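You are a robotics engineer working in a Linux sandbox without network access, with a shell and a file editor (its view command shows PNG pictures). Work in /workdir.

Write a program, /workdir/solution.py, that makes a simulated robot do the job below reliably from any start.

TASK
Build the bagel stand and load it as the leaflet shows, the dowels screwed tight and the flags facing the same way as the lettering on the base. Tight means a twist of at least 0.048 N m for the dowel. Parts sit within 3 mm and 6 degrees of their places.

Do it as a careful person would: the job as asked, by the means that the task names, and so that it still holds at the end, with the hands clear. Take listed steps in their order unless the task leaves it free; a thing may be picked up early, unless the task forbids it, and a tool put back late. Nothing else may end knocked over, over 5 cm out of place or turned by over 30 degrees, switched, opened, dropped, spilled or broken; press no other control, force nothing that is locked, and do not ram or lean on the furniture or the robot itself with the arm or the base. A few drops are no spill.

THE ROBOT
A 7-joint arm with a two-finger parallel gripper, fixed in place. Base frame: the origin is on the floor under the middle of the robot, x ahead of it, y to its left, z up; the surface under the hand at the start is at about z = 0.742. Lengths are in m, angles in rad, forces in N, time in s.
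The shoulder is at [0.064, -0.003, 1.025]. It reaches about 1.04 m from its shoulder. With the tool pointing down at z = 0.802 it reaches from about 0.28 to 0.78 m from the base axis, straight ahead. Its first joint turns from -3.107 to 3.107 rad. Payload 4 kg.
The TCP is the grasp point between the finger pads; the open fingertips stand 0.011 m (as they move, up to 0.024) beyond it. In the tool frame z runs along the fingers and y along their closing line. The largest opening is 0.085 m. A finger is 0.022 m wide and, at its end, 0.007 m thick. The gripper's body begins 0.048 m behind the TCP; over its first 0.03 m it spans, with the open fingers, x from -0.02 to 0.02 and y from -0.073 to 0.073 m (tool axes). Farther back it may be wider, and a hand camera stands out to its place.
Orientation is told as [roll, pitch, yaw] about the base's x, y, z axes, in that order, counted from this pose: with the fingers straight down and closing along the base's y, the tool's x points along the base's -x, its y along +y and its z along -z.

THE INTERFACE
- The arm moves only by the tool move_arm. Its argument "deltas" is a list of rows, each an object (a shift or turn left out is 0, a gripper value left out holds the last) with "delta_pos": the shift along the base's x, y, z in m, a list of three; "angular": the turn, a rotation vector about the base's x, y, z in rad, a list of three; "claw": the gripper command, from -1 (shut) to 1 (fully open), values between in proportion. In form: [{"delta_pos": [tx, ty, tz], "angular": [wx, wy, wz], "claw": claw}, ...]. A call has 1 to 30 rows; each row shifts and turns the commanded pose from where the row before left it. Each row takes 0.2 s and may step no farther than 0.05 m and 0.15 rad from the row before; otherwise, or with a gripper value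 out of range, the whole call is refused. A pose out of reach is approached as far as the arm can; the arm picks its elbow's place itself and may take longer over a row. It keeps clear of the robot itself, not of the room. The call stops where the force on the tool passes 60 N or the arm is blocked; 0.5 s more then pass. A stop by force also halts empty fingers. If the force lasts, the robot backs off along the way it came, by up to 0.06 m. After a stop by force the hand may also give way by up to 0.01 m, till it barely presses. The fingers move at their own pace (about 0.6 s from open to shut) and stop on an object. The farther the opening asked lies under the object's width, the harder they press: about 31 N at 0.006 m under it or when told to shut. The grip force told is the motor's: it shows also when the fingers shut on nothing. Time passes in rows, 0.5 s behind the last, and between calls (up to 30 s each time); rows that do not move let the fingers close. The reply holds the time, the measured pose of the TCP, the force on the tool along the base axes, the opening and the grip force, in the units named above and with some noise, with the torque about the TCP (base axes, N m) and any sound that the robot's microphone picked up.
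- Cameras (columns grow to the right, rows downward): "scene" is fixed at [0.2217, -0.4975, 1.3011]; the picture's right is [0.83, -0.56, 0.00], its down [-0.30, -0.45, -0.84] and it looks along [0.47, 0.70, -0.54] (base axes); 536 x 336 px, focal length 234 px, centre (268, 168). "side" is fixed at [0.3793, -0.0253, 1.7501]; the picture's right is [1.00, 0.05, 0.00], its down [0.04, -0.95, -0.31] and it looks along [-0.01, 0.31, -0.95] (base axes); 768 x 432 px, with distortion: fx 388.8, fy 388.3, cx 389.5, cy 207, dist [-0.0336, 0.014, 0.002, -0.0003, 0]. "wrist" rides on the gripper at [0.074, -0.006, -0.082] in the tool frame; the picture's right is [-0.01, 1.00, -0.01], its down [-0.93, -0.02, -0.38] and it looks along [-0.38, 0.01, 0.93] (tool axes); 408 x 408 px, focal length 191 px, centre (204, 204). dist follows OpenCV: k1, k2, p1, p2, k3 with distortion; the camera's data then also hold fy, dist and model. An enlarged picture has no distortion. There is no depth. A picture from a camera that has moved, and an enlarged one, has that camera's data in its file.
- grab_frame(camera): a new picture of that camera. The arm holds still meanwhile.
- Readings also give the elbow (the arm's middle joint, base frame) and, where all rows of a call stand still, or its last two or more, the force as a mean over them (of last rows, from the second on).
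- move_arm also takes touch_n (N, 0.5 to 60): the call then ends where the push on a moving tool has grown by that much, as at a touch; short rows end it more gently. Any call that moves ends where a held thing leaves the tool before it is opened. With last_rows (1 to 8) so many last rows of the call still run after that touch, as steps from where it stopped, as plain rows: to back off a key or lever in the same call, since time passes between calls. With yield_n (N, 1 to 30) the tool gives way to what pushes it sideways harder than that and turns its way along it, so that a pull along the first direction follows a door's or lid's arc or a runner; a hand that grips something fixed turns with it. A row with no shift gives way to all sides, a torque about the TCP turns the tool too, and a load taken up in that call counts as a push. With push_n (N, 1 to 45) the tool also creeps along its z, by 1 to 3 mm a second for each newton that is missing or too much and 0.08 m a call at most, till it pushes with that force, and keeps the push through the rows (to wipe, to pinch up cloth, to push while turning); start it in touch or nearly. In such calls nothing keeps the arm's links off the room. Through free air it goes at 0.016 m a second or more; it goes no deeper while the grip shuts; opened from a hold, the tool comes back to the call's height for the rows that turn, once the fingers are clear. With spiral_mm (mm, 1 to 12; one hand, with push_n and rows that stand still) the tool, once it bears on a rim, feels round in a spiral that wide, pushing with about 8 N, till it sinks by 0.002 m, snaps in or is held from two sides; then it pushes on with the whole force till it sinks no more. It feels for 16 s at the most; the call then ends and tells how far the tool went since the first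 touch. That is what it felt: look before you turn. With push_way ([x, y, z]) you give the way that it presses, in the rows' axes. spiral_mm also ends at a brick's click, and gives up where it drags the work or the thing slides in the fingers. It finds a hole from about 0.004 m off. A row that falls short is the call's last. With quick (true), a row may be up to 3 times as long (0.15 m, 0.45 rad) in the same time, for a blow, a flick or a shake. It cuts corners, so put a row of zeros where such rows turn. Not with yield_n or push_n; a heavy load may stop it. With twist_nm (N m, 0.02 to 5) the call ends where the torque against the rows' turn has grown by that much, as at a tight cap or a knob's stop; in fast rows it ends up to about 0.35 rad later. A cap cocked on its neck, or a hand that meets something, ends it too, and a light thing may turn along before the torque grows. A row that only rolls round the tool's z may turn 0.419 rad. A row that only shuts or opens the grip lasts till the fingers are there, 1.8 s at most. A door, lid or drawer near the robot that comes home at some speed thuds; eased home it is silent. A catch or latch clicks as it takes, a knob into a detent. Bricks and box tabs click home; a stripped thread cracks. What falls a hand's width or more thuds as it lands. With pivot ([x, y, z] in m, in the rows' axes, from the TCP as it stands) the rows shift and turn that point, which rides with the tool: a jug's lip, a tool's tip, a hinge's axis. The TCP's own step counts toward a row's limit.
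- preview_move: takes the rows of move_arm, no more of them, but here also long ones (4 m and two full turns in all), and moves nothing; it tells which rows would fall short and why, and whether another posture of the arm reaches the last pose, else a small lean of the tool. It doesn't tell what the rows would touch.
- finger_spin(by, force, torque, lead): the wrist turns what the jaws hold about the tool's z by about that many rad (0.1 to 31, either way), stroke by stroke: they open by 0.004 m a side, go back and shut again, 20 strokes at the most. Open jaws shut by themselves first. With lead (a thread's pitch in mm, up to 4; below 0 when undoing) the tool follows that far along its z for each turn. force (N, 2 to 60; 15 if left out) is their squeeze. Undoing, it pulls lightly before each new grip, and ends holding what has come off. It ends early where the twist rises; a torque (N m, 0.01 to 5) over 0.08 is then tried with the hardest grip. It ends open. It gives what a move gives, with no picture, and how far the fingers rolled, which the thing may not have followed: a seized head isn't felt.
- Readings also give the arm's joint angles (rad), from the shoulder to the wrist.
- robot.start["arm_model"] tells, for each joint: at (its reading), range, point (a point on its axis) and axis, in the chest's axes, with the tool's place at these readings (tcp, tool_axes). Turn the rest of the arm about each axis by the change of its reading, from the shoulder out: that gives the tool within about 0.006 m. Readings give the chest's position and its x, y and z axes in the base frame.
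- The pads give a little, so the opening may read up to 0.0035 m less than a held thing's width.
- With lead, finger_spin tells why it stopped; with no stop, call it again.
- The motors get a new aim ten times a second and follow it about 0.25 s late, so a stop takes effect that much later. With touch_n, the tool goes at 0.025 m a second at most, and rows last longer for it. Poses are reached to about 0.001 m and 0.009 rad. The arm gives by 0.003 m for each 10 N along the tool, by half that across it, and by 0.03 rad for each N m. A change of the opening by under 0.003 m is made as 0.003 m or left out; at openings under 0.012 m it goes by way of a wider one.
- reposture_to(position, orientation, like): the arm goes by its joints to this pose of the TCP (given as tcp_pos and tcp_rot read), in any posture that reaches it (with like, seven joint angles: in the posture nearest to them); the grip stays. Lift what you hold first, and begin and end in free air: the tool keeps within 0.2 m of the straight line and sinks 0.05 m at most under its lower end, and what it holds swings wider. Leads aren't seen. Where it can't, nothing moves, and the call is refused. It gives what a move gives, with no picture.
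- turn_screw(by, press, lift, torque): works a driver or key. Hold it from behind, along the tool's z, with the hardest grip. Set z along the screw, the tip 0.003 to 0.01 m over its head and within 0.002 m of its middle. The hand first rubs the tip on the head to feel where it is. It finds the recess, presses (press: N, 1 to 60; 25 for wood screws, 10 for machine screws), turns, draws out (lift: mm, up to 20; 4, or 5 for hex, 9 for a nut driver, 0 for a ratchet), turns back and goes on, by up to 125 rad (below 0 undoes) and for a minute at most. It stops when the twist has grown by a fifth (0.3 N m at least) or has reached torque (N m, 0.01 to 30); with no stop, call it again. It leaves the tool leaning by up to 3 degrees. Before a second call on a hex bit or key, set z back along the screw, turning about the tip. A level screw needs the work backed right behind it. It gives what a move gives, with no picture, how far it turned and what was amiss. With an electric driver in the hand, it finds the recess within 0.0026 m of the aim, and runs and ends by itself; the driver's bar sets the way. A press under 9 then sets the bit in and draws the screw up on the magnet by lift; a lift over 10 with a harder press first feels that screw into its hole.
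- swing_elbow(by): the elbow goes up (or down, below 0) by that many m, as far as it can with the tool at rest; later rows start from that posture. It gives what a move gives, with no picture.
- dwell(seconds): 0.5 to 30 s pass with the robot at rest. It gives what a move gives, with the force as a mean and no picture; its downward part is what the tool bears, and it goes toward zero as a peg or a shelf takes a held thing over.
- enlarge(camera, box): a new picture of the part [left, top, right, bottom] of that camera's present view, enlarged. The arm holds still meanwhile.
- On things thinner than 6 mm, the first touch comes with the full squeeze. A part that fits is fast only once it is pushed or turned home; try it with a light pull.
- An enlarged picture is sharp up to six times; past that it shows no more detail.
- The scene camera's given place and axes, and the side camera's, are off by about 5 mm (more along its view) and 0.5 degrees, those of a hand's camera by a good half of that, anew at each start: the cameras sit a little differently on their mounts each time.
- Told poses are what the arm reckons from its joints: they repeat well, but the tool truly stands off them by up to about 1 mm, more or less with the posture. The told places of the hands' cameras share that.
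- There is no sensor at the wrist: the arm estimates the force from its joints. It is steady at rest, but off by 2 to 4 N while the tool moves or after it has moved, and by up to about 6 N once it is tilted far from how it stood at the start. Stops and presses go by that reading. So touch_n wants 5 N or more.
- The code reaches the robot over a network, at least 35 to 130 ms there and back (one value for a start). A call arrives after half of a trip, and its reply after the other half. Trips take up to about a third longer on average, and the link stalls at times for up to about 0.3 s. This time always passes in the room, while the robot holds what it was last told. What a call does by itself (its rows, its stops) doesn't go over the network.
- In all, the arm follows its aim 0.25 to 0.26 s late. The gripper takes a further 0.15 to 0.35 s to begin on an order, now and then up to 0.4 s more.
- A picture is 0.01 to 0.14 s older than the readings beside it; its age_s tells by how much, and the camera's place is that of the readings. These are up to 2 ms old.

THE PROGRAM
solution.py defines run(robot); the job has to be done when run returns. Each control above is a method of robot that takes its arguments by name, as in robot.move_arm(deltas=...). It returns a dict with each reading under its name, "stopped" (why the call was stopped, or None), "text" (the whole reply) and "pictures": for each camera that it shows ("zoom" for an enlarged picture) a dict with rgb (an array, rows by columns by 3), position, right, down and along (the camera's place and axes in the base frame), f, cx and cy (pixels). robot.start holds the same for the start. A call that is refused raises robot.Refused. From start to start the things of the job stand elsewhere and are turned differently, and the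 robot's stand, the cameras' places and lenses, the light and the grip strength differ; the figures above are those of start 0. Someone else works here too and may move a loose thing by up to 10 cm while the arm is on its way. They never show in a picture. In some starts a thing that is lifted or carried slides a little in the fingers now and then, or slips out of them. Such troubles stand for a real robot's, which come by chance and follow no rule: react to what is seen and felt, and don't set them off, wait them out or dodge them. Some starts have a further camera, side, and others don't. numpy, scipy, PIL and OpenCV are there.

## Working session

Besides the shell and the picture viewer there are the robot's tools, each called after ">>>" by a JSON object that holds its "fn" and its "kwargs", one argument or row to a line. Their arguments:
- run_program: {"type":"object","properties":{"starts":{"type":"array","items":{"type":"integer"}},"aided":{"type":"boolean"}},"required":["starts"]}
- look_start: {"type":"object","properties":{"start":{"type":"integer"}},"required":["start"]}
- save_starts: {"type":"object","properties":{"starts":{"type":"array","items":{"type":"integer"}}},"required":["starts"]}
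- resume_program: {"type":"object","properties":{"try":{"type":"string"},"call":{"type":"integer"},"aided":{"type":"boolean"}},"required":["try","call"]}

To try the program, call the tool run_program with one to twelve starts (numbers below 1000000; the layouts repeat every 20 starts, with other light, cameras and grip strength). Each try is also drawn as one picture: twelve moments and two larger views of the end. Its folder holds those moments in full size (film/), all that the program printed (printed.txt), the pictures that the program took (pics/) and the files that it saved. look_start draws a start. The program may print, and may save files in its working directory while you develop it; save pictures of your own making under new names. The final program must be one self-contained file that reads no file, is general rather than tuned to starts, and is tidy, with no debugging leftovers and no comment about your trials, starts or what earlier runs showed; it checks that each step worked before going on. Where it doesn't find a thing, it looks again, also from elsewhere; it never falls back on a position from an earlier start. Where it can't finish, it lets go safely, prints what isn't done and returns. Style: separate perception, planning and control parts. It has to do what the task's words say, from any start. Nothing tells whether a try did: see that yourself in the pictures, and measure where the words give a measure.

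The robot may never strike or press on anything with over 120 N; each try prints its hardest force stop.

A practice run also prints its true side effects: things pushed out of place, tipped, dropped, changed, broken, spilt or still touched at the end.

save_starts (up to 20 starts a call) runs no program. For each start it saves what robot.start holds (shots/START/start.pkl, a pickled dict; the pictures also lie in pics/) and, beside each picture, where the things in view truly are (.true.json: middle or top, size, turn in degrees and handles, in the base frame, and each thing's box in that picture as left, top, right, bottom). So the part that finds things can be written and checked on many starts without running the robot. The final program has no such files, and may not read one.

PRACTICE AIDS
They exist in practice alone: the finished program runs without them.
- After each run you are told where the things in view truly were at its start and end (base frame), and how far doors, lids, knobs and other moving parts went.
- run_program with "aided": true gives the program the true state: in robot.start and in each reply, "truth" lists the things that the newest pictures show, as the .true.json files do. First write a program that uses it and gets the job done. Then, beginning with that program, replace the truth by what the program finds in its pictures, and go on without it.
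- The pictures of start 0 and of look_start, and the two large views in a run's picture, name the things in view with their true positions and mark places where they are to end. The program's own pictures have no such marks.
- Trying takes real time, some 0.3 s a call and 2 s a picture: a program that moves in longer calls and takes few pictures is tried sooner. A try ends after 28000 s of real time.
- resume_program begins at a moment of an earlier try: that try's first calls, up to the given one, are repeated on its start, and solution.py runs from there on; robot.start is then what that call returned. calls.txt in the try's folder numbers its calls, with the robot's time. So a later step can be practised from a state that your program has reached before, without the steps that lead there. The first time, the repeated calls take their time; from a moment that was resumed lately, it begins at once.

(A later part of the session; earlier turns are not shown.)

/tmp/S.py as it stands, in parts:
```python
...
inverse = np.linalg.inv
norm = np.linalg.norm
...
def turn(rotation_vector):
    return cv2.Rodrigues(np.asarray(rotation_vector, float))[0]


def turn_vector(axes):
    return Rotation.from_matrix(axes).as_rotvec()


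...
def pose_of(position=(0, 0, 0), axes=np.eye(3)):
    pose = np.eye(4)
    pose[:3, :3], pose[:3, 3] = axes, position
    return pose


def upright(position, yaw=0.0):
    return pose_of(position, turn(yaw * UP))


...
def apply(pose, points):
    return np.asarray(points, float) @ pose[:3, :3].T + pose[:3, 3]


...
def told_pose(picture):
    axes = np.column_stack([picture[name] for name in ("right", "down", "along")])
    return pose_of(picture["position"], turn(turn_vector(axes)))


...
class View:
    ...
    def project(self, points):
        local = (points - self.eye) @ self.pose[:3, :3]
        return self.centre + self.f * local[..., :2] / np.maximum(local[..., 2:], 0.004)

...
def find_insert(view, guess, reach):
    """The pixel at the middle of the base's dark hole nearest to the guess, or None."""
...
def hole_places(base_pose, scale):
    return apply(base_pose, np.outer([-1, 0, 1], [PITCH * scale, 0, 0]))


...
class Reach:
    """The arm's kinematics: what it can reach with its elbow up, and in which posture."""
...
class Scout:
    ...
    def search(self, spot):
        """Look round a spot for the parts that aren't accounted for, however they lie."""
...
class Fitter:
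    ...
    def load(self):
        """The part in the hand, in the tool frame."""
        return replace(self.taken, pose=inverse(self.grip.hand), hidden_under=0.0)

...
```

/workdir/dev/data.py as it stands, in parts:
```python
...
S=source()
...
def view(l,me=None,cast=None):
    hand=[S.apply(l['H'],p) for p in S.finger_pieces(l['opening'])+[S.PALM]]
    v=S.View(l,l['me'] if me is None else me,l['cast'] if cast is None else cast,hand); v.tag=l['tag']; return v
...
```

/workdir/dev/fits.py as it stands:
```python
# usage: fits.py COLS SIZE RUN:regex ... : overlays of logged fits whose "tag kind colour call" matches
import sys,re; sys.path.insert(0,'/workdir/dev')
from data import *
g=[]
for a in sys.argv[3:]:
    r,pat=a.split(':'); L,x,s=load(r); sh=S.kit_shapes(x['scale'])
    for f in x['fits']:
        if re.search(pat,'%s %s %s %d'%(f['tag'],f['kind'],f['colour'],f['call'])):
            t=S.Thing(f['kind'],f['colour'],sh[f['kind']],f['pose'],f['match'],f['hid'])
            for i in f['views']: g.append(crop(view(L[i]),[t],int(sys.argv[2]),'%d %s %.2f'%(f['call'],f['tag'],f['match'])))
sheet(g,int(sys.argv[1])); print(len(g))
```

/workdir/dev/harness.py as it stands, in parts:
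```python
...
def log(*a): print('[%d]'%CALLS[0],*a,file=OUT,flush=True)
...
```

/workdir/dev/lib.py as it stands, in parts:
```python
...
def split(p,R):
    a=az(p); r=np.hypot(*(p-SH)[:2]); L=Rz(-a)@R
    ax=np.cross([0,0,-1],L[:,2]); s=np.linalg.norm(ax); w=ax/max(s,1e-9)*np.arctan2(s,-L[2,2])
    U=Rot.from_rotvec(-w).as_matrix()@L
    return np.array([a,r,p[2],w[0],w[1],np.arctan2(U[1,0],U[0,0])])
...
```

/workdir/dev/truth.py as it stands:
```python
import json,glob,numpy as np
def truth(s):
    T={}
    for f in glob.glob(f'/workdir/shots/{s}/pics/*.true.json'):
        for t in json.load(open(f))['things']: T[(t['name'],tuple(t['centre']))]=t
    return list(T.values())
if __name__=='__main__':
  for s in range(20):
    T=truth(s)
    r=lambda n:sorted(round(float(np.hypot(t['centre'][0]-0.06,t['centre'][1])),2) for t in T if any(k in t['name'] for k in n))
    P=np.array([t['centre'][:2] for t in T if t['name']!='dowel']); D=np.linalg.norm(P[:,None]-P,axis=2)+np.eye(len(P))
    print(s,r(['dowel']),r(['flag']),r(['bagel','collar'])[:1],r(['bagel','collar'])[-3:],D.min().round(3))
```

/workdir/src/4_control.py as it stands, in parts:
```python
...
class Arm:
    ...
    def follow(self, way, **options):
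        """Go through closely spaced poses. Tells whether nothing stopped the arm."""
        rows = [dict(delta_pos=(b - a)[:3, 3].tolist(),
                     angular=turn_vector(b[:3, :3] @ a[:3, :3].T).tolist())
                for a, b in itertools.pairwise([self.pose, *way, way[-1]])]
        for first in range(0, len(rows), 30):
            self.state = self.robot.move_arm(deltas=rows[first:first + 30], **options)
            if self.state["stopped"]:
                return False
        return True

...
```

```bash
cd /workdir && awk -F'[][]' '$2>=1014 && $2<=1092' runs/046_start56/log.txt | grep -v '\] pic' | sed -E "s/\{'position[^}]*\}//; s/ q \[[^]]*\]//; s/move_arm //; s/\[ +/[/g; s/ +\]/]/g; s/  +/ /g" | cut -c1-150; echo; awk -F'[][]' '$2>=214 && $2<=220' runs/046_start56/log.txt | sed -E "s/\{'position[^}]*\}//" | cut -c1-250
```

```text
[1014] reposture_to revisit 0 t2201 [0.5335 0.3767 0.9696] F [-0.4 0.3 0.1] op 0.0328 0.0N 
[1016] grasp 2 t2203 [0.5336 0.3767 0.9698] F [-0.4 0.4 0.1] op 0.0299 0.1N 
[1017] reposture_to grasp 0 t2205 [0.6609 0.3771 0.8782] F [-0.8 -0.3 -0.2] op 0.0299 0.0N 
[1018] grasp 3 t2206 [0.661 0.376 0.8385] F [0.9 0.8 -2.3] op 0.0299 0.0N 
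[1019] fit grasp flag yellow m 0.99 d [-1.4 0.9 -0.1] rot [0. 0. -0.5] [0.6631 0.3754 0.7592]
[1020] grasp 2 t2208 [0.6605 0.3774 0.8278] F [0.8 0.8 -1.7] op 0.0299 0.0N 
[1021] grasp 11 {'touch_n': 7} t2210 [0.6587 0.3774 0.7879] F [-0.2 0.3 1.2] op 0.0299 0.0N 
[1022] grasp 2 t2212 [0.6588 0.3776 0.7883] F [-0.2 0.4 1.4] op 0.0036 48.2N 
[1022] CHOSE flag yellow [0.6645 0.3745 0.7594] m 0.94 tilt 0.00 lean 0.30 w 0.004 op 0.030 skew 0.0
[1023] take 7 t2214 [0.6591 0.3776 0.8384] F [1.2 -1.6 -3.1] op 0.0036 47.9N 
[1024] line_up 8 t2217 [0.6501 0.3715 1.0289] F [1.5 -2.2 -0.8] op 0.0036 48.3N 
[1025] reposture_to line_up 0 t2225 [0.3401 0.5658 1.0286] F [1.4 0.3 -1.4] op 0.0036 47.6N 
[1026] line_up 3 t2226 [0.3415 0.565 0.9912] F [1.7 -0.1 -3.3] op 0.0036 48.8N 
[1027] fit measure_load flag yellow m 0.75 d [-1.5 0.6 -0.5] rot [0.7 0.9 0.2] [0.3373 0.5678 0.9619]
[1027] fit measure_load flag yellow m 0.76 d [-2. 0.4 1.9] rot [1.9 2.3 -1.] [0.3368 0.5677 0.9643]
[1027] fit sight_entry dowel beech m 1.00 d [-1.5 -0.1 0.] rot [0. 0. 0.] [0.3095 0.5905 0.8961]
[1027] entry [-1.5 -0.1 0.]
[1028] poise 4 t2228 [0.313 0.5895 0.9515] F [0. -2.1 -0.8] op 0.0036 48.6N 
[1029] fit measure_load flag yellow m 0.66 d [0.1 -0.8 1.2] rot [-0.2 -0.3 0.8] [0.3093 0.5906 0.9256]
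[1029] fit measure_load flag yellow m 0.62 d [-0. -0.8 1.5] rot [-0.4 -0.5 0.6] [0.3092 0.5906 0.9259]
[1029] fit measure_load flag yellow m 0.67 d [-0.1 -0.7 1.8] rot [-0.5 -0.6 0.8] [0.3091 0.5907 0.9262]
[1030] poise 2 t2229 [0.3132 0.5888 0.9495] F [0.6 -1.7 -0.4] op 0.0036 48.7N 
[1031] poise 2 t2230 [0.3134 0.5898 0.9504] F [0.5 -0.9 -1.2] op 0.0036 48.8N 
[1032] thread_on 19 {'touch_n': 6} t2234 [0.3125 0.5894 0.9341] F [-1.5 -0.3 -0.8] op 0.0036 48.3N stopped in row 16: the force on the tool changed by
[1033] thread_on 3 t2235 [0.3137 0.5897 0.9627] F [0.4 1.6 -2.6] op 0.0036 48.4N 
[1034] reposture_to line_up 0 t2236 [0.3413 0.5672 0.9882] F [-0.7 0.4 -0.8] op 0.0036 48.4N 
[1035] fit measure_load flag yellow m 0.72 d [0.3 0.9 -0.6] rot [-0.2 -0.3 -0.] [0.3378 0.5692 0.9617]
[1035] fit sight_entry dowel beech m 1.00 d [-1.4 -0.3 0.] rot [0. 0. 0.] [0.3095 0.5903 0.8961]
[1035] entry [-1.4 -0.3 0.]
[1036] poise 4 t2238 [0.3132 0.588 0.9501] F [0.5 0.8 -2.2] op 0.0036 47.8N 
[1037] fit measure_load flag yellow m 0.65 d [-0.3 0. 1.8] rot [0.1 0.2 -0.3] [0.3092 0.5901 0.9255]
[1037] fit measure_load flag yellow m 0.65 d [-0.5 0.1 2.4] rot [-0.1 -0.1 -0.4] [0.309 0.5902 0.9261]
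[1037] fit measure_load flag yellow m 0.68 d [0.4 -0.6 -3.6] rot [-0.4 -0.5 0.1] [0.31 0.5895 0.92]
[1038] poise 2 t2240 [0.3129 0.5887 0.9493] F [0.3 0.7 -2.6] op 0.0036 48.3N 
[1039] poise 2 t2241 [0.3136 0.5886 0.9489] F [-0.6 0.5 -1.4] op 0.0036 48.8N 
[1040] poise 2 t2242 [0.3129 0.5884 0.9481] F [0.5 1.4 -1.1] op 0.0036 48.5N 
[1041] fit measure_load flag yellow m 0.63 d [0.2 0.1 0.4] rot [-0.2 -0.3 -0.3] [0.3092 0.5905 0.9238]
[1041] fit measure_load flag yellow m 0.64 d [0.4 -0. 0.2] rot [0.1 0.1 0.6] [0.3094 0.5903 0.9236]
[1042] poise 2 t2243 [0.3132 0.5883 0.9487] F [0.8 0.3 -1.1] op 0.0036 48.6N 
[1043] poise 2 t2244 [0.313 0.5885 0.9484] F [1.1 0.6 -1.6] op 0.0036 48.1N 
[1044] thread_on 18 {'touch_n': 6} t2247 [0.3124 0.5884 0.9341] F [-1. 3.1 -0.3] op 0.0036 48.6N stopped in row 13: the force on the tool changed by a
[1045] thread_on 3 t2248 [0.3132 0.5873 0.9612] F [2. 0.3 -3.6] op 0.0036 48.4N 
[1046] reposture_to line_up 0 t2250 [0.341 0.566 0.9868] F [-0.6 0.5 -2.6] op 0.0036 48.1N 
[1047] fit measure_load flag yellow m 0.70 d [-0.4 0.2 -0.6] rot [-0.1 -0.1 0.2] [0.3372 0.5684 0.9617]
[1047] fit sight_entry dowel beech m 1.00 d [-1.4 -0.4 0.] rot [0. 0. 0.] [0.3095 0.5903 0.8961]
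[1047] entry [-1.4 -0.4 0.]
[1048] poise 4 t2251 [0.3119 0.589 0.9491] F [0.7 0.8 -2.5] op 0.0036 48.3N 
[1049] fit measure_load flag yellow m 0.67 d [-0.1 0.2 0.7] rot [0. 0. -0.] [0.308 0.5914 0.9247]
[1050] poise 2 t2252 [0.3118 0.5892 0.9478] F [0. 1.3 -2.] op 0.0036 48.2N 
[1051] poise 2 t2253 [0.3118 0.5888 0.949] F [-0.5 1.3 -2.5] op 0.0036 48.3N 
[1052] thread_on 19 {'touch_n': 6} t2257 [0.3121 0.5893 0.9343] F [-0.2 0.2 0.3] op 0.0036 48.1N stopped in row 14: the force on the tool changed by a
[1053] thread_on 3 t2258 [0.3117 0.5891 0.9613] F [-0.2 2.5 -3.] op 0.0036 48.8N 
[1054] reposture_to line_up 0 t2259 [0.3413 0.5662 0.9863] F [-1.3 1.7 -2.7] op 0.0036 49.0N 
[1055] fit measure_load flag yellow m 0.76 d [-0. 0. -2.9] rot [0.2 0.2 -0.] [0.3374 0.5687 0.959]
[1055] fit sight_entry dowel beech m 1.00 d [-0.9 -0.5 0.] rot [0. 0. 0.] [0.3101 0.5902 0.8961]
[1055] entry [-0.9 -0.5 0.]
[1056] poise 4 t2261 [0.3167 0.5855 0.9569] F [2.8 -1.8 3.7] op 0.0036 48.9N 
[1057] fit measure_load flag yellow m 0.75 d [-0.3 0.2 -1.5] rot [0.1 0.2 -0.4] [0.3127 0.5883 0.9281]
[1057] fit measure_load flag yellow m 0.76 d [0.3 -0.2 -4.8] rot [0.1 0.1 -0.4] [0.3132 0.5879 0.9248]
[1057] fit measure_load flag yellow m 0.78 d [0.6 -0.4 -6.9] rot [0. 0.1 -0.4] [0.3136 0.5877 0.9227]
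[1058] poise 2 t2262 [0.3158 0.5869 0.9568] F [3.5 -1.8 5.7] op 0.0036 48.6N 
[1059] poise 2 t2263 [0.3121 0.5882 0.95] F [0.2 2.4 -2.6] op 0.0036 48.9N 
[1060] poise 2 t2264 [0.317 0.5853 0.9571] F [-0.2 0.8 -2.4] op 0.0036 48.9N 
[1061] fit measure_load flag yellow m 0.72 d [0.3 -0.2 -0.6] rot [-0.2 -0.2 -1.6] [0.3137 0.587 0.9244]
[1061] fit measure_load flag yellow m 0.79 d [0.1 0. -4.5] rot [-2.3 -2.8 -1.2] [0.3136 0.5873 0.9205]
[1061] fit measure_load flag yellow m 0.72 d [1. -0.8 -5.] rot [-0.2 -0.3 0.5] [0.3145 0.5865 0.92]
[1062] poise 2 t2265 [0.3149 0.5873 0.9559] F [-0.2 -0.4 -2.5] op 0.0036 48.5N 
[1063] poise 2 t2266 [0.3148 0.5874 0.957] F [-0.1 -0.3 -2.7] op 0.0036 48.8N 
[1064] poise 2 t2267 [0.3152 0.5869 0.9569] F [-0.2 -0.1 -2.1] op 0.0036 48.5N 
[1065] fit measure_load flag yellow m 0.77 d [-0. -0. -0.4] rot [0.2 0.2 1.9] [0.3116 0.5885 0.9238]
[1065] fit measure_load flag yellow m 0.71 d [0.6 -0.6 -4.7] rot [0.1 -0.1 1.8] [0.3122 0.5879 0.9195]
[1065] fit measure_load flag yellow m 0.76 d [1.1 -0.9 -7.9] rot [-0.1 -0.3 1.9] [0.3127 0.5876 0.9163]
[1066] poise 2 t2268 [0.3147 0.5868 0.9571] F [0.1 0.1 -1.8] op 0.0036 49.0N 
[1067] thread_on 18 {'touch_n': 6} t2272 [0.3127 0.5881 0.9398] F [-0.9 1.7 -0.5] op 0.0036 48.5N stopped in row 15: the force on the tool changed by 
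[1068] thread_on 3 t2273 [0.315 0.5863 0.9698] F [0.1 -0.7 -4.2] op 0.0036 48.4N 
[1069] reposture_to line_up 0 t2274 [0.3405 0.5665 0.9959] F [0.6 1.7 -2.2] op 0.0036 48.9N 
[1070] fit measure_load flag yellow m 0.87 d [-0.1 0.1 -0.5] rot [0.2 0.2 0.4] [0.337 0.5685 0.9623]
[1070] fit sight_entry dowel beech m 1.00 d [-1.5 -0.2 0.] rot [0. 0. 0.] [0.3094 0.5905 0.8961]
[1070] entry [-1.5 -0.2 0.]
[1071] poise 4 t2276 [0.3141 0.5898 0.9566] F [0.8 -0.8 -0.9] op 0.0036 48.6N 
[1072] fit measure_load flag yellow m 0.80 d [0.5 -0.3 -1.2] rot [-0.2 -0.3 -0.6] [0.3114 0.5914 0.9217]
[1072] fit measure_load flag yellow m 0.84 d [0.6 -0.4 -2.1] rot [-0.3 -0.4 -0.6] [0.3116 0.5913 0.9208]
[1072] fit measure_load flag yellow m 0.82 d [0.7 -0.4 -2.5] rot [-0.3 -0.3 -0.6] [0.3117 0.5913 0.9204]
[1073] poise 2 t2277 [0.3136 0.5905 0.9588] F [0.2 -0.3 -1.8] op 0.0036 48.8N 
[1074] thread_on 18 {'touch_n': 6} t2280 [0.3126 0.5903 0.9522] F [-1.5 -2.2 -0.1] op 0.0036 48.5N stopped in row 8: the force on the tool changed by 
[1075] thread_on 2 t2281 [0.3142 0.5904 0.9723] F [1.7 -0.1 0.3] op 0.0036 48.0N 
[1076] reposture_to line_up 0 t2282 [0.3398 0.5666 0.9974] F [-0.1 1.4 -0.9] op 0.0036 48.6N 
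[1077] fit measure_load flag yellow m 0.86 d [0. -0.3 0.6] rot [0.1 0.1 0.] [0.3368 0.5681 0.9631]
[1077] fit sight_entry dowel beech m 1.00 d [-1.4 -0.3 0.] rot [0. 0. 0.] [0.3096 0.5903 0.8961]
[1077] entry [-1.4 -0.3 0.]
[1078] poise 4 t2283 [0.3117 0.5874 0.9582] F [1.9 1.4 -2.2] op 0.0036 48.7N 
[1079] fit measure_load flag yellow m 0.73 d [-0.2 0.4 -0.4] rot [0. 0. 0.2] [0.3085 0.5893 0.9235]
[1079] fit measure_load flag yellow m 0.76 d [0.1 0.2 -2.8] rot [-0.2 -0.2 0.4] [0.3088 0.5891 0.9211]
[1079] fit measure_load flag yellow m 0.84 d [0.7 -0.3 -6.5] rot [-0.5 -0.5 0.4] [0.3094 0.5886 0.9175]
[1080] poise 2 t2284 [0.3116 0.5875 0.9604] F [2. 1.7 -2.5] op 0.0036 48.4N 
[1081] poise 2 t2286 [0.3106 0.5865 0.9617] F [2.4 1.8 -2.8] op 0.0036 48.3N 
[1082] poise 2 t2287 [0.3116 0.5874 0.9613] F [1.6 1.7 -2.6] op 0.0036 48.9N 
[1083] fit measure_load flag yellow m 0.72 d [0.3 -0.4 -0.5] rot [0. 0. -0.] [0.309 0.5886 0.9237]
[1083] fit measure_load flag yellow m 0.73 d [0.7 -0.8 -3.7] rot [-0.3 -0.4 -0.] [0.3094 0.5883 0.9205]
[1083] fit measure_load flag yellow m 0.73 d [0.8 -0.9 -4.] rot [-0.2 -0.2 -0.1] [0.3095 0.5882 0.9202]
[1084] poise 2 t2288 [0.3115 0.5874 0.9615] F [1.6 1.7 -2.6] op 0.0036 48.6N 
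[1085] poise 2 t2289 [0.311 0.5872 0.9616] F [1. 1.5 -1.8] op 0.0036 48.5N 
[1086] thread_on 18 {'touch_n': 6} t2293 [0.3113 0.5871 0.9396] F [1.8 0.8 0.3] op 0.0036 48.5N stopped in row 18: the force on the tool changed by as
[1087] let_go 2 t2295 [0.3113 0.5871 0.9395] F [0.9 0. 0.] op 0.0328 0.0N 
[1088] thread_on 4 t2296 [0.3112 0.5873 0.9894] F [-0.7 0.6 -1.3] op 0.0328 0.0N 
[1089] reposture_to inspect 0 t2298 [0.216 0.4831 1.0572] F [-1.2 -0.9 -1.2] op 0.0328 0.0N 
[1091] reposture_to inspect 0 t2301 [0.4361 0.456 1.0282] F [-1.5 1.5 -3.1] op 0.0328 0.0N 
[1092] fit inspect flag yellow m 0.86 d [-0.9 -0.1 -1.6] rot [0.4 0.2 -0.3] [0.31 0.5905 0.8983]
[1092] fit inspect dowel beech m 0.57 d [-0.8 0.8 0.] rot [0. 0. 0.] [0.3101 0.5914 0.8961]
[1092] MISFIT yellow flag on the left 0.30
[1092] STATE saved 16

[214] move_arm let_go 2  t763 [0.3042 0.5847 0.7942] F [ 1.5 -0.4 -1.1] op 0.0600 0.0N q [ 1.8  1.   0.8  2.   0.4 -0.4 -1.1]    
[215] move_arm straighten 4  t764 [0.3024 0.5821 0.8386] F [ 2.  -2.5 -2.7] op 0.0600 0.0N q [ 1.8  0.9  0.7  2.   0.5 -0.3 -1.1]    
[215] NOTE STRAIGHTEN collar 0.83
[216] move_arm inspect 5  t766 [0.3028 0.583  0.9392] F [ 2.3 -0.7 -1.5] op 0.0600 0.1N q [ 1.7  0.6  0.6  1.9  0.6  0.  -1. ]    
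[216] REFUSED reposture_to it found no way there; nothing
[217] move_arm inspect 19  t773 [0.1655 0.6419 0.9662] F [ 0.7 -0.5 -4. ] op 0.0600 0.0N q [ 1.7  0.5  0.2  2.  -0.5 -0.3 -0.1]    
[217] REFUSED reposture_to it found no way there; nothing
[218] move_arm inspect 18  t776 [0.159  0.6212 0.9694] F [ 2.3  0.5 -3.2] op 0.0600 0.1N q [ 1.7  0.5  0.1  2.  -0.9 -0.5  0.3] stopped in row 9: the arm was blocked (arm near the robot's body); the commanded pose is now the measured one   
[218] NOTE inspect stopped in row 9: the arm was blocked (a  
[218] NOTE SETBACK go the arm stopped on its way (stopped in row 9: the arm was blocked (arm near the robot's body); the commanded pose is now the measured one)
[219] reposture_to survey 0  t780 [0.3262 0.5778 1.0215] F [ 2.3  1.2 -1.5] op 0.0600 0.0N q [ 1.1  0.4  0.   1.7 -0.5  0.4  0.2]    
[220] reposture_to survey 0  t783 [0.4891 0.2292 1.1071] F [ 2.   0.3 -2.6] op 0.0600 0.0N q [ 0.5  0.3  0.   1.3 -0.   1.4  0. ]    
```

```bash
cd /workdir && python3 dev/fits.py 5 260 '046_start56:(measure_load flag yellow 10(27|29|35)$|grasp flag yellow|measure_load dowel beech 57$|sight_entry dowel beech 1027)'
```

```text
11
```

View /workdir/v/a.png

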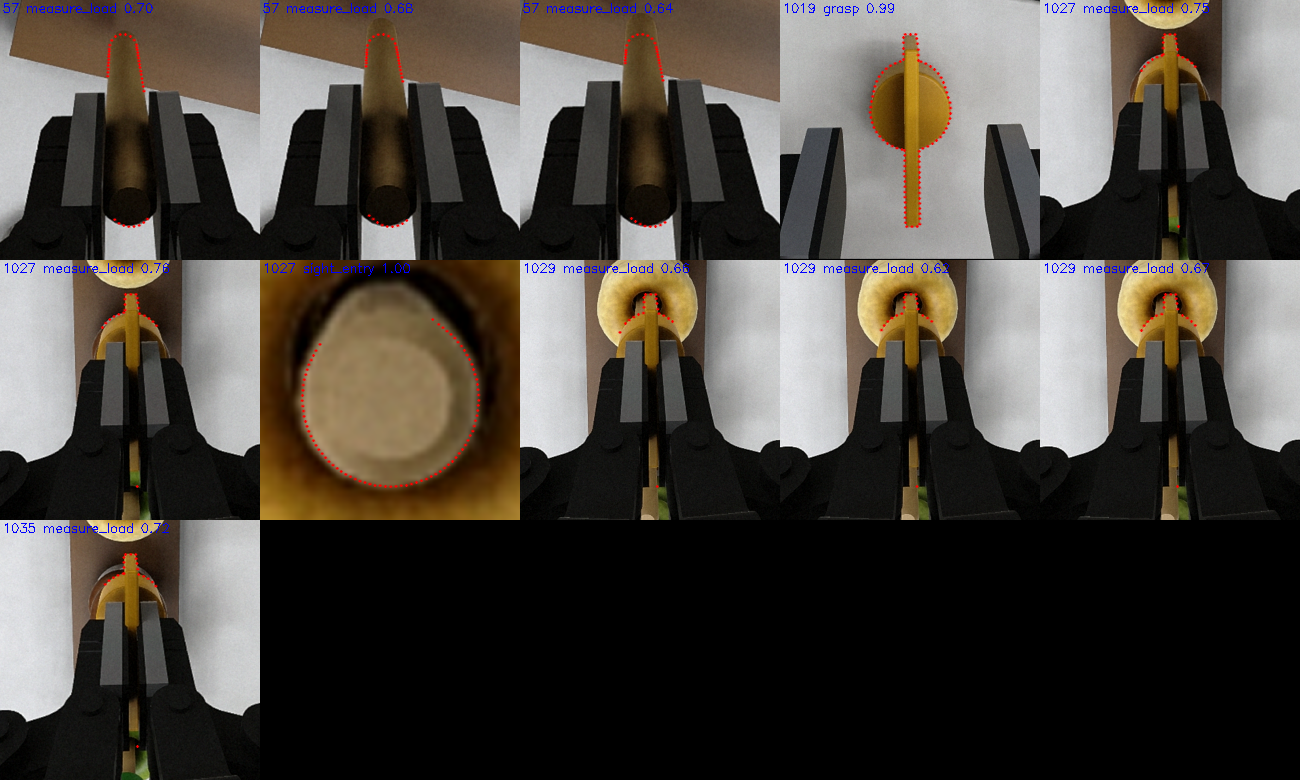

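```bash
cd /workdir && cat > dev/seg.sh <<'EOF'
#!/bin/sh
# log segment: run first last [cols]
awk -F'[][]' -v a=$2 -v b=$3 '$2>=a && $2<=b' /workdir/runs/$1/log.txt | grep -v '\] pic' | sed -E "s/\{'position[^}]*\}//; s/ q \[[^]]*\]//; s/move_arm //; s/\[ +/[/g; s/ +\]/]/g; s/  +/ /g; s/the force on the tool changed by.*//" | cut -c1-${4:-130}
EOF
chmod +x dev/seg.sh; dev/seg.sh 046_start56 58 72 | grep -v 'fit meas'; python3 - <<'EOF'
import json,glob,numpy as np,cv2
for s in [56,16,36,48,8,0,54,57,60]:
    o=[]
    for c in('scene','side'):
        try: j=json.load(open(f'shots/{s}/pics/000_{c}.json')); o.append((np.round(j['position'],2).tolist()))
        except Exception as e: o.append(None)
    print(s,o)
g=[cv2.resize(cv2.imread(f'shots/{s}/pics/000_{c}.png'),(520,310)) for s,c in((56,'scene'),(56,'side'),(48,'scene'),(48,'side'),(0,'scene'),(0,'side'))]
cv2.imwrite('v/a.png',np.vstack([np.hstack(g[i:i+2]) for i in(0,2,4)]))
EOF
```

```text
[58] poise 3 t98 [0.3086 0.5901 0.9071] F [0. -0.8 -0.3] op 0.0112 25.9N 
[60] poise 2 t99 [0.3083 0.589 0.9076] F [0.2 -0.3 -1.1] op 0.0112 25.9N 
[61] poise 2 t100 [0.3092 0.5894 0.9072] F [0.1 -0.6 -1.] op 0.0112 25.4N 
[62] poise 2 t101 [0.3089 0.5905 0.9071] F [0.1 -0.4 -1.6] op 0.0112 25.6N 
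[64] poise 2 t102 [0.3089 0.5899 0.9081] F [-0.4 0.2 -1.9] op 0.0112 25.1N 
[65] thread_on 12 {'touch_n': 6} t106 [0.3079 0.5886 0.8933] F [-0.4 -2.1 1.5] op 0.0112 25.1N 
[66] let_go 2 t107 [0.3083 0.5901 0.8934] F [1.1 -0.4 -0.3] op 0.0260 0.1N 
[67] thread_on 4 t108 [0.3083 0.5896 0.9433] F [1.6 1.1 -2.6] op 0.0260 0.0N 
[68] tighten 2 t110 [0.3084 0.5897 0.9433] F [1.5 1.1 -2.6] op 0.0360 0.1N 
[69] reposture_to tighten 0 t112 [0.3082 0.5915 0.9401] F [0.4 1.1 -0.4] op 0.0360 0.1N 
[70] tighten 2 t113 [0.3083 0.5916 0.9402] F [0.4 1.3 -0.3] op 0.0360 0.0N 
[71] tighten 2 t114 [0.3098 0.5915 0.9404] F [-0.2 1.3 0.1] op 0.0360 0.1N 
[72] fit tighten dowel beech m 1.00 d [-1.2 -1.9 0.4] rot [0.5 -0.3 0.] [0.308 0.5894 0.9005]
56 [[0.4, -0.5, 1.47], [0.05, 0.49, 1.77]]
16 [[0.4, 0.65, 1.3], [0.03, 0.41, 1.76]]
36 [[0.05, 0.65, 1.46], [0.14, 0.38, 1.79]]
48 [[0.4, 0.65, 1.46], [0.46, -0.12, 2.11]]
8 [[0.05, 0.65, 1.3], [0.15, 0.43, 1.83]]
0 [[0.22, -0.5, 1.3], [0.38, -0.03, 1.75]]
54 [[0.05, 0.5, 1.47], [0.04, 0.53, 1.77]]
57 [[0.22, -0.65, 1.47], [0.12, 0.52, 1.77]]
60 [[0.05, 0.5, 1.3], [0.12, 0.27, 1.76]]
```

View /workdir/v/a.png

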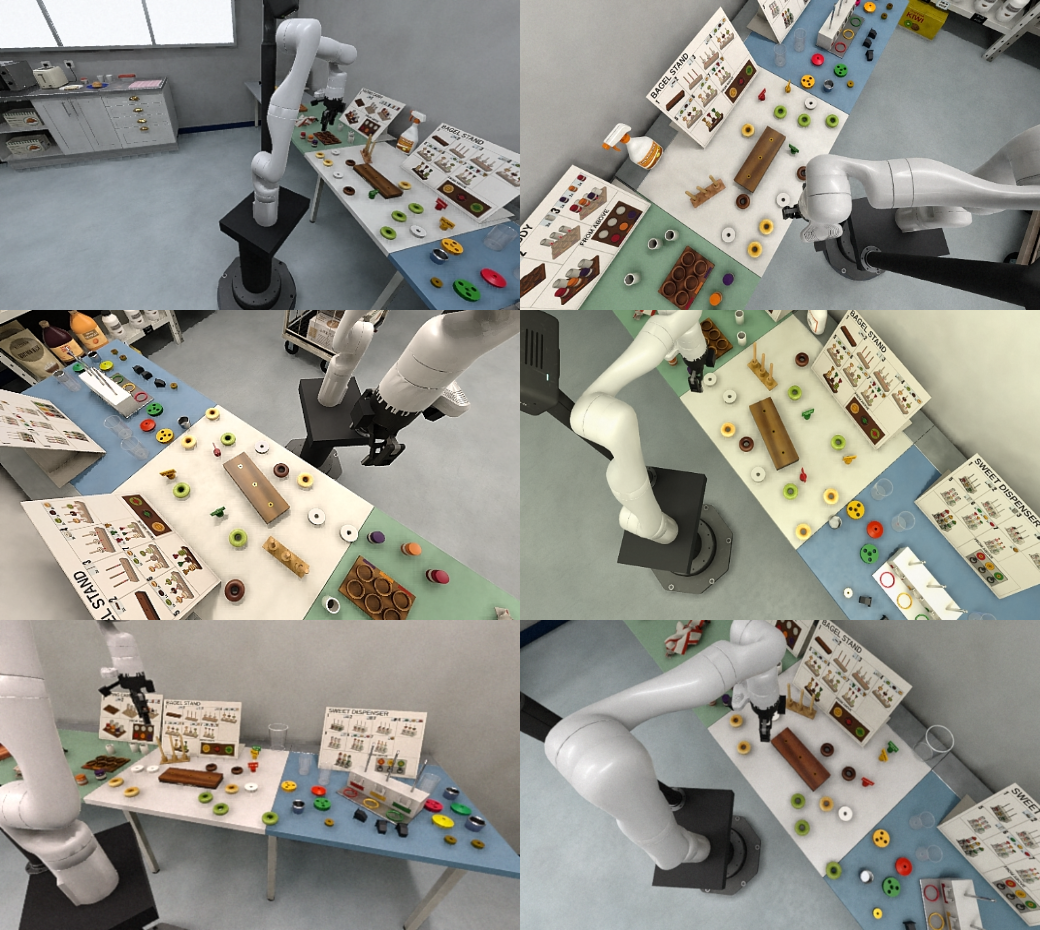

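```bash
cd /workdir && python3 - <<'EOF'
import json,glob,re,numpy as np
def ray(s,c,u,v):
    j=json.load(open(f'shots/{s}/pics/000_{c}.json')); import cv2
    h,w=cv2.imread(f'shots/{s}/pics/000_{c}.png').shape[:2]
    u,v=u/520*w,v/310*h; f=j.get('f',j.get('fx'))
    d=np.array(j['right'])*(u-j['cx'])/f+np.array(j['down'])*(v-j['cy'])/f+np.array(j['along']); return np.array(j['position']),d
R=[ray(56,'side',352,258),ray(56,'side',450,268),ray(0,'side',152,180),ray(0,'side',20,100),ray(56,'scene',269,80),ray(48,'side',85,150)]
A=np.array([[-d[1],d[0]]/np.hypot(*d[:2]) for p,d in R]); b=np.array([a@p[:2] for a,(p,d) in zip(A,R)])
x=np.linalg.lstsq(A,b,rcond=None)[0]; print(x,A@x-b)
for r in sorted(glob.glob('runs/04[156]_*')):
    Q=[]
    for l in open(r+'/log.txt'):
        m=re.search(r' q \[([^]]*)\]',l)
        if m: Q.append((float(m.group(1).split()[0]),float(m.group(1).split()[2]),l.split()[2]))
    from collections import Counter
    print(r,sorted(Counter((a,c) for a,b,c in Q if a>1.55).items()),max(abs(b) for a,b,c in Q),open(r+'/log.txt').read().count('REFUSED'))
EOF
grep -E '^\[(19[0-9]|20[0-9]|21[0-5])\]' runs/046_start56/log.txt | grep ' q ' | sed -E "s/\{'position[^}]*\}//; s/F \[[^]]*\]//" | cut -c1-150
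```

```text
[-0.04850613  0.15253041] [ 0.00570741 -0.00379372  0.00491335  0.0169001   0.00503162 -0.02596818]
runs/041_start46 [((1.6, 'choose'), 3), ((1.6, 'grasp'), 11), ((1.6, 'inspect'), 3), ((1.6, 'let_go'), 1), ((1.6, 'line_up'), 1), ((1.6, 'squeeze_softly'), 9), ((1.6, 'take'), 2), ((1.6, 'thread_on'), 3), ((1.7, 'choose'), 2), ((1.7, 'grasp'), 2), ((1.7, 'inspect'), 1), ((1.7, 'let_go'), 2), ((1.7, 'thread_on'), 4), ((1.9, 'let_go'), 1), ((1.9, 'thread_on'), 3)] 0.9 8
runs/041_start47 [((1.6, 'choose'), 2), ((1.6, 'grasp'), 5), ((1.6, 'inspect'), 11), ((1.6, 'line_up'), 1), ((1.6, 'squeeze_softly'), 15), ((1.6, 'take'), 2), ((1.6, 'thread_on'), 1), ((1.7, 'grasp'), 3), ((1.7, 'inspect'), 2), ((1.7, 'search_base'), 1), ((1.7, 'squeeze_softly'), 5), ((1.8, 'choose'), 1), ((1.8, 'grasp'), 2), ((1.8, 'let_go'), 1), ((1.8, 'thread_on'), 2)] 1.2 6
runs/041_start48 [((1.6, 'choose'), 1), ((1.6, 'grasp'), 5), ((1.6, 'inspect'), 4), ((1.6, 'line_up'), 1), ((1.6, 'take'), 1), ((1.7, 'grasp'), 1), ((1.7, 'squeeze_softly'), 6)] 0.8 4
runs/041_start49 [((1.6, 'choose'), 1), ((1.6, 'grasp'), 1)] 1.2 1
runs/045_start48 [((1.6, 'examine'), 3), ((1.6, 'grasp'), 2), ((1.6, 'inspect'), 12), ((1.6, 'set_down'), 7), ((1.6, 'squeeze_softly'), 8), ((1.6, 'straighten'), 1), ((1.7, 'let_go'), 2), ((1.7, 'straighten'), 2), ((1.7, 'thread_on'), 3), ((1.9, 'grasp'), 2), ((1.9, 'squeeze_softly'), 6), ((1.9, 'take'), 1), ((2.0, 'grasp'), 1)] 1.0 4
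runs/046_start54 [((1.6, 'grasp'), 2), ((1.6, 'inspect'), 11), ((1.6, 'revisit'), 1), ((1.7, 'let_go'), 1), ((1.7, 'thread_on'), 3), ((1.8, 'thread_on'), 1), ((1.9, 'let_go'), 1), ((1.9, 'thread_on'), 2)] 0.9 7
runs/046_start56 [((1.6, 'grasp'), 8), ((1.6, 'inspect'), 19), ((1.6, 'let_go'), 1), ((1.6, 'line_up'), 2), ((1.6, 'revisit'), 2), ((1.6, 'squeeze_softly'), 23), ((1.6, 'straighten'), 1), ((1.6, 'survey'), 2), ((1.6, 'take'), 1), ((1.6, 'thread_on'), 2), ((1.7, 'grasp'), 15), ((1.7, 'inspect'), 17), ((1.7, 'let_go'), 3), ((1.7, 'revisit'), 1), ((1.7, 'squeeze_softly'), 21), ((1.7, 'straighten'), 10), ((1.8, 'grasp'), 4), ((1.8, 'let_go'), 1), ((1.8, 'straighten'), 4)] 0.9 7
runs/046_start57 [((1.6, 'grasp'), 1), ((1.6, 'inspect'), 1), ((1.6, 'revisit'), 1)] 1.1 1
runs/046_start60 [((1.6, 'grasp'), 4), ((1.6, 'inspect'), 6), ((1.6, 'revisit'), 2), ((1.6, 'search_base'), 1), ((1.6, 'squeeze_softly'), 11), ((1.6, 'take'), 1)] 0.8 1
[190] move_arm let_go 2  t711 [0.3061 0.5874 0.8051]  op 0.0604 0.1N q [ 1.6  0.8  0.5  1.8  1.1 -0.1 -1.6]    
[191] move_arm thread_on 8  t713 [0.3059 0.5863 0.9402]  op 0.0604 0.1N q [ 1.2  0.6 -0.2  1.7  0.9  0.4 -1.2]    
[192] move_arm inspect 3  t715 [0.3056 0.5869 0.9728]  op 0.0604 0.1N q [ 1.1  0.5 -0.3  1.6  0.8  0.5 -1.1]    
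[193] reposture_to inspect 0  t718 [0.1198 0.6317 0.9743]  op 0.0604 0.1N q [ 1.3  0.5 -0.2  1.8  0.1  0.1 -0.5]    
[194] reposture_to inspect 0  t721 [0.1138 0.6273 1.0043]  op 0.0604 0.0N q [ 1.5  0.4 -0.1  2.  -0.8 -0.3  0.2]    
[195] move_arm inspect 15  t725 [0.2008 0.4823 0.9728]  op 0.0604 0.0N q [ 1.6  0.4 -0.1  2.2 -1.6 -0.8  0.8]    
[196] move_arm inspect 4  t726 [0.2023 0.4828 0.9127]  op 0.0604 0.1N q [ 1.6  0.5 -0.1  2.2 -1.4 -0.8  0.5]    
[198] reposture_to inspect 0  t730 [0.0355 0.68   0.9045]  op 0.0604 0.2N q [ 1.5  0.7 -0.1  1.6 -0.7  0.2 -0. ]    
[199] reposture_to inspect 0  t734 [0.187  0.5959 0.9129]  op 0.0604 0.0N q [ 1.4  0.8  0.   1.  -0.   1.3 -0.5]    
[200] reposture_to inspect 0  t738 [0.173  0.7092 0.912 ]  op 0.0604 0.1N q [ 1.7  1.1  0.   0.7  0.6  1.4 -1.6]    
[202] move_arm grasp 2  t741 [0.1733 0.7091 0.9123]  op 0.0665 0.0N q [ 1.7  1.1  0.   0.7  0.6  1.4 -1.6]    
[203] move_arm grasp 7  t743 [0.1679 0.6797 1.0896]  op 0.0665 0.1N q [ 1.7  1.   0.   0.4  0.6  1.7 -1.3]    
[204] reposture_to grasp 0  t746 [0.279  0.6676 1.1069]  op 0.0665 0.1N q [ 1.5  0.6  0.   1.   0.6  1.1 -1.1]    
[205] reposture_to grasp 0  t748 [0.3054 0.5831 1.0887]  op 0.0665 0.0N q [ 1.3  0.3 -0.   1.6  0.7  0.5 -1. ]    
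[206] move_arm grasp 10  t752 [0.3058 0.5833 0.8434]  op 0.0665 0.0N q [ 1.8  0.9  0.8  2.   0.5 -0.3 -1.1]    
[208] move_arm grasp 2  t753 [0.3046 0.5854 0.8335]  op 0.0665 0.0N q [ 1.8  0.9  0.8  2.   0.5 -0.3 -1.1]    
[209] move_arm grasp 12 {'touch_n': 7} t756 [0.3047 0.5854 0.7935]  op 0.0665 0.1N q [ 1.8  1.   0.8  2.   0.4 -0.4 -1.1]    
[210] move_arm grasp 2  t758 [0.3046 0.5854 0.7941]  op 0.0512 25.7N q [ 1.8  1.   0.8  2.   0.4 -0.4 -1.1]    
[211] move_arm straighten 2 {'touch_n': 7} t758 [0.3043 0.5851 0.7945]  op 0.0512 25.7N q [ 1.8  1.   0.8  2.   0.4 -0.4 -1.1]    
[212] move_arm straighten 2  t760 [0.3041 0.585  0.7943]  op 0.0512 25.9N q [ 1.8  1.   0.8  2.   0.4 -0.4 -1.1]    
[213] move_arm straighten 2  t761 [0.3041 0.585  0.7942]  op 0.0512 25.4N q [ 1.8  1.   0.8  2.   0.4 -0.4 -1.1]    
[214] move_arm let_go 2  t763 [0.3042 0.5847 0.7942]  op 0.0600 0.0N q [ 1.8  1.   0.8  2.   0.4 -0.4 -1.1]    
[215] move_arm straighten 4  t764 [0.3024 0.5821 0.8386]  op 0.0600 0.0N q [ 1.8  0.9  0.7  2.   0.5 -0.3 -1.1]    
```

```bash
cd /workdir && cat > dev/t25.py <<'EOF'
import sys,re; sys.path.insert(0,'/workdir/dev')
from data import *
from scipy.optimize import least_squares
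np.set_printoptions(precision=4,suppress=True,linewidth=200)
for r in sys.argv[1:]:
    L,x,s=load(r); obs=pickle.load(open('/tmp/obs_%s.pkl'%r,'rb')); R=S.Reach(x['start']); Q={}; q=None
    for l in open('/workdir/runs/%s/log.txt'%r):
        m=re.search(r' q \[([^]]*)\]',l)
        if m: q=np.array(m.group(1).split(),float)
        m=re.match(r'\[(\d+)\] pic',l)
        if m: Q[int(m.group(1))]=q
    def JT(q):
        P=np.eye(4); o=[]
        for pt,ax,a in zip(R.joints,R.joint_axes,q-R.readings):
            w=P[:3,:3]@ax; o.append(np.r_[np.cross(S.apply(P,pt),w),w]); A=S.turn(a*ax); P=P@S.pose_of(pt-A@pt,A)
        return np.array(o).T
    J={c:JT(q) for c,q in Q.items() if q is not None}
    def cam(P,c,me,dq): t=J[c]@dq; return S.pose_of(t[:3],S.turn(t[3:]))@P@me
    n=1+max(o[2] for o in obs)
    def res(p,prior=True):
        me=S.pose_of(p[:3],S.turn(p[3:6])); o=[]
        for P,u,i,X,_,c in obs:
            d=S.apply(S.inverse(cam(P,c,me,p[6:13])),X+np.r_[p[14+2*i:16+2*i],p[13]]); o+=list((d[:2]-d[2]*u)/0.0003)
        return np.r_[o,p[13:]/0.0003,p[6:13]/0.002] if prior else np.array(o)*0.3
    p0=np.r_[x['me'][:3,3],S.turn_vector(x['me'][:3,:3]),np.zeros(8+2*n)]
    p=least_squares(res,p0,loss='soft_l1',x_scale=1e-3,max_nfev=8).x
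    print(r,'best',(p[:3]*1e3).round(1),np.degrees(p[3:6]).round(2),'dq',(p[6:13]*1e3).round(1),'rms %.2f'%res(p,0).std())
    H=S.hole_places(x['pose'],x['scale']); sg=[]
    for l in L:
        if l['tag']!='sight_holes': continue
        v=view(l,x['me']); k=np.argmin(np.linalg.norm(v.project(H)-np.array(l['rgb'].shape[:2])/2,axis=1)); px=S.find_insert(v,H[k],0.02)
        if px is not None: sg.append((S.told_pose(l),(px-v.centre)/v.f,k,l['call']))
    for sq,sn in((1e-6,0.0002),(0.0007,0.0001),(0.0007,0.00005)):
        def rc(z):
            me=S.pose_of(z[:3],S.turn(z[3:6])); Hh=S.hole_places(x['pose']@S.upright(z[13:16],z[16]),x['scale']+z[17]); o=[]
            for P,u,k,c in sg: d=S.apply(S.inverse(cam(P,c,me,z[6:13])),Hh[k]); o+=list((d[:2]-d[2]*u)/sn)
            return np.r_[o,z[:6]/[.003,.003,.005,.005,.005,.005],z[6:13]/sq]
        z=least_squares(rc,np.zeros(18),x_scale=1e-3).x
        a=p.copy(); a[:13]=z[:13]; b=a.copy(); b[6:13]=0
        print('     cal',sq,(z[:3]*1e3).round(1),np.degrees(z[3:6]).round(2),'dq',(z[6:13]*1e3).round(1),'res %.3f'%(rc(z)[:-13].std()*sn*1e3),'rms with dq %.2f without %.2f'%(np.sqrt((res(a,0)**2).mean()),np.sqrt((res(b,0)**2).mean())))
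EOF
timeout 550 python3 dev/t25.py 046_start56 046_start57 046_start54 046_start60 041_start46 041_start47 041_start49
```

```text
046_start56 best [-4.4 -1.1 -2.7] [-0.09 -0.24  0.15] dq [ 0.7  1.9 -0.2 -0.4  2.3  1.9  0.9] rms 0.28
     cal 1e-06 [-5.1  0.8 -3.2] [ 0.27 -0.14  0.38] dq [-0.  0. -0.  0.  0.  0. -0.] res 0.124 rms with dq 2.22 without 2.22
     cal 0.0007 [-4.9  0.1 -2.6] [ 0.15 -0.15  0.26] dq [-0.   0.1 -0.5  0.2  1.8  0.2 -0.7] res 0.065 rms with dq 1.57 without 1.82
     cal 0.0007 [-4.9 -0.5 -2.4] [ 0.04 -0.13  0.17] dq [-0.  -0.  -0.9  0.3  2.5  0.5 -1.2] res 0.048 rms with dq 1.20 without 1.55
046_start57 best [-2.5 -2.9 -1.7] [0.27 0.27 0.01] dq [ 0.4  0.8 -1.4  0.4  0.   0.3 -0.4] rms 0.30
     cal 1e-06 [-2.7 -1.8 -1.7] [0.42 0.3  0.03] dq [ 0.  0. -0. -0. -0. -0.  0.] res 0.078 rms with dq 1.03 without 1.03
     cal 0.0007 [-2.9 -2.5 -1.5] [0.28 0.34 0.09] dq [-0.   0.  -0.2 -0.  -1.1 -0.3  0. ] res 0.035 rms with dq 0.71 without 1.04
     cal 0.0007 [-3.  -2.8 -1.5] [0.21 0.35 0.13] dq [-0.   0.1 -0.6 -0.1 -1.4 -0.4  0. ] res 0.027 rms with dq 0.64 without 1.08
046_start54 best [ 1.1 -0.4 -2.8] [-0.16  0.02 -0.05] dq [ 0.6 -0.8 -0.7  0.   1.2  1.1 -1.3] rms 0.30
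     cal 1e-06 [ 0.8 -0.7 -2. ] [-0.19  0.05  0.04] dq [ 0. -0.  0.  0.  0.  0.  0.] res 0.099 rms with dq 0.66 without 0.66
     cal 0.0007 [ 1.  -0.5 -2.4] [-0.15  0.02  0.05] dq [-0.  -0.1 -0.   0.1  1.2  0.1  0.1] res 0.031 rms with dq 0.84 without 0.69
     cal 0.0007 [ 1.  -0.6 -2.5] [-0.16  0.02  0.05] dq [-0.  -0.3 -0.1  0.   1.4  0.1 -0.1] res 0.026 rms with dq 0.87 without 0.68
046_start60 best [ 2.5 -1.1 -0.9] [ 0.08  0.21 -0.15] dq [ 0.5  0.4  1.3 -0.6  0.3 -0.6  0.6] rms 0.40
     cal 1e-06 [ 1.7 -1.4 -1.1] [ 0.01  0.34 -0.17] dq [0. 0. 0. 0. 0. 0. 0.] res 0.077 rms with dq 0.85 without 0.85
     cal 0.0007 [ 1.9 -1.3 -0.7] [ 0.02  0.31 -0.15] dq [-0.   0.1  0.1  0.   0.7  0.   0.1] res 0.044 rms with dq 0.87 without 0.87
     cal 0.0007 [ 1.9 -1.4 -0.7] [ 0.01  0.31 -0.14] dq [-0.   0.2  0.  -0.   0.8 -0.1  0.1] res 0.044 rms with dq 0.84 without 0.88
041_start46 best [-0.3 -1.8 -0.1] [ 0.02  0.25 -0.08] dq [-0.1  2.4  0.2 -0.1 -0.5 -0.3  1.4] rms 0.18
     cal 1e-06 [ 0.2 -1.9  0.4] [ 0.02  0.18 -0.09] dq [-0.  0. -0.  0. -0.  0.  0.] res 0.066 rms with dq 0.42 without 0.42
     cal 0.0007 [ 0.  -2.2  0.4] [-0.05  0.21 -0.06] dq [ 0.   0.2 -0.2  0.1 -0.3  0.1 -0. ] res 0.060 rms with dq 0.35 without 0.38
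     cal 0.0007 [-0.1 -2.5  0.4] [-0.09  0.23 -0.03] dq [ 0.   0.6 -0.5  0.2 -0.3  0.1 -0.1] res 0.058 rms with dq 0.43 without 0.42
041_start47 best [ 0.7  0.2 -3. ] [ 0.14 -0.12 -0.21] dq [-0.4  0.9 -0.1  0.7  0.3 -2.7  1. ] rms 0.29
     cal 1e-06 [ 0.4  0.6 -4. ] [ 0.34 -0.01 -0.2 ] dq [-0. -0. -0. -0. -0. -0. -0.] res 0.168 rms with dq 0.70 without 0.70
     cal 0.0007 [-0.1  1.6 -4.3] [ 0.52  0.08 -0.14] dq [ 0.  -0.2 -0.7 -0.  -0.8  0.   0.3] res 0.142 rms with dq 1.05 without 1.16
     cal 0.0007 [-0.3  2.2 -4.1] [ 0.63  0.1  -0.07] dq [ 0.  -0.4 -2.1  0.3 -1.   0.4  1.1] res 0.133 rms with dq 1.29 without 1.42
041_start49 best [-1.7 -2.   2.7] [0.09 0.21 0.18] dq [-0.5  2.2 -0.8 -0.7  0.7  1.9 -0.1] rms 0.22
     cal 1e-06 [-1.9 -2.7  3.7] [-0.08  0.26  0.13] dq [-0.  0.  0.  0. -0.  0.  0.] res 0.064 rms with dq 0.49 without 0.49
     cal 0.0007 [-1.9 -2.6  3.9] [-0.06  0.26  0.12] dq [ 0.   0.2  0.1  0.3 -0.2  0.5  0.1] res 0.055 rms with dq 0.37 without 0.53
     cal 0.0007 [-1.8 -2.4  4.1] [-0.02  0.23  0.12] dq [ 0.   0.5  0.4  0.8 -0.4  1.1  0.3] res 0.048 rms with dq 0.64 without 0.60
```

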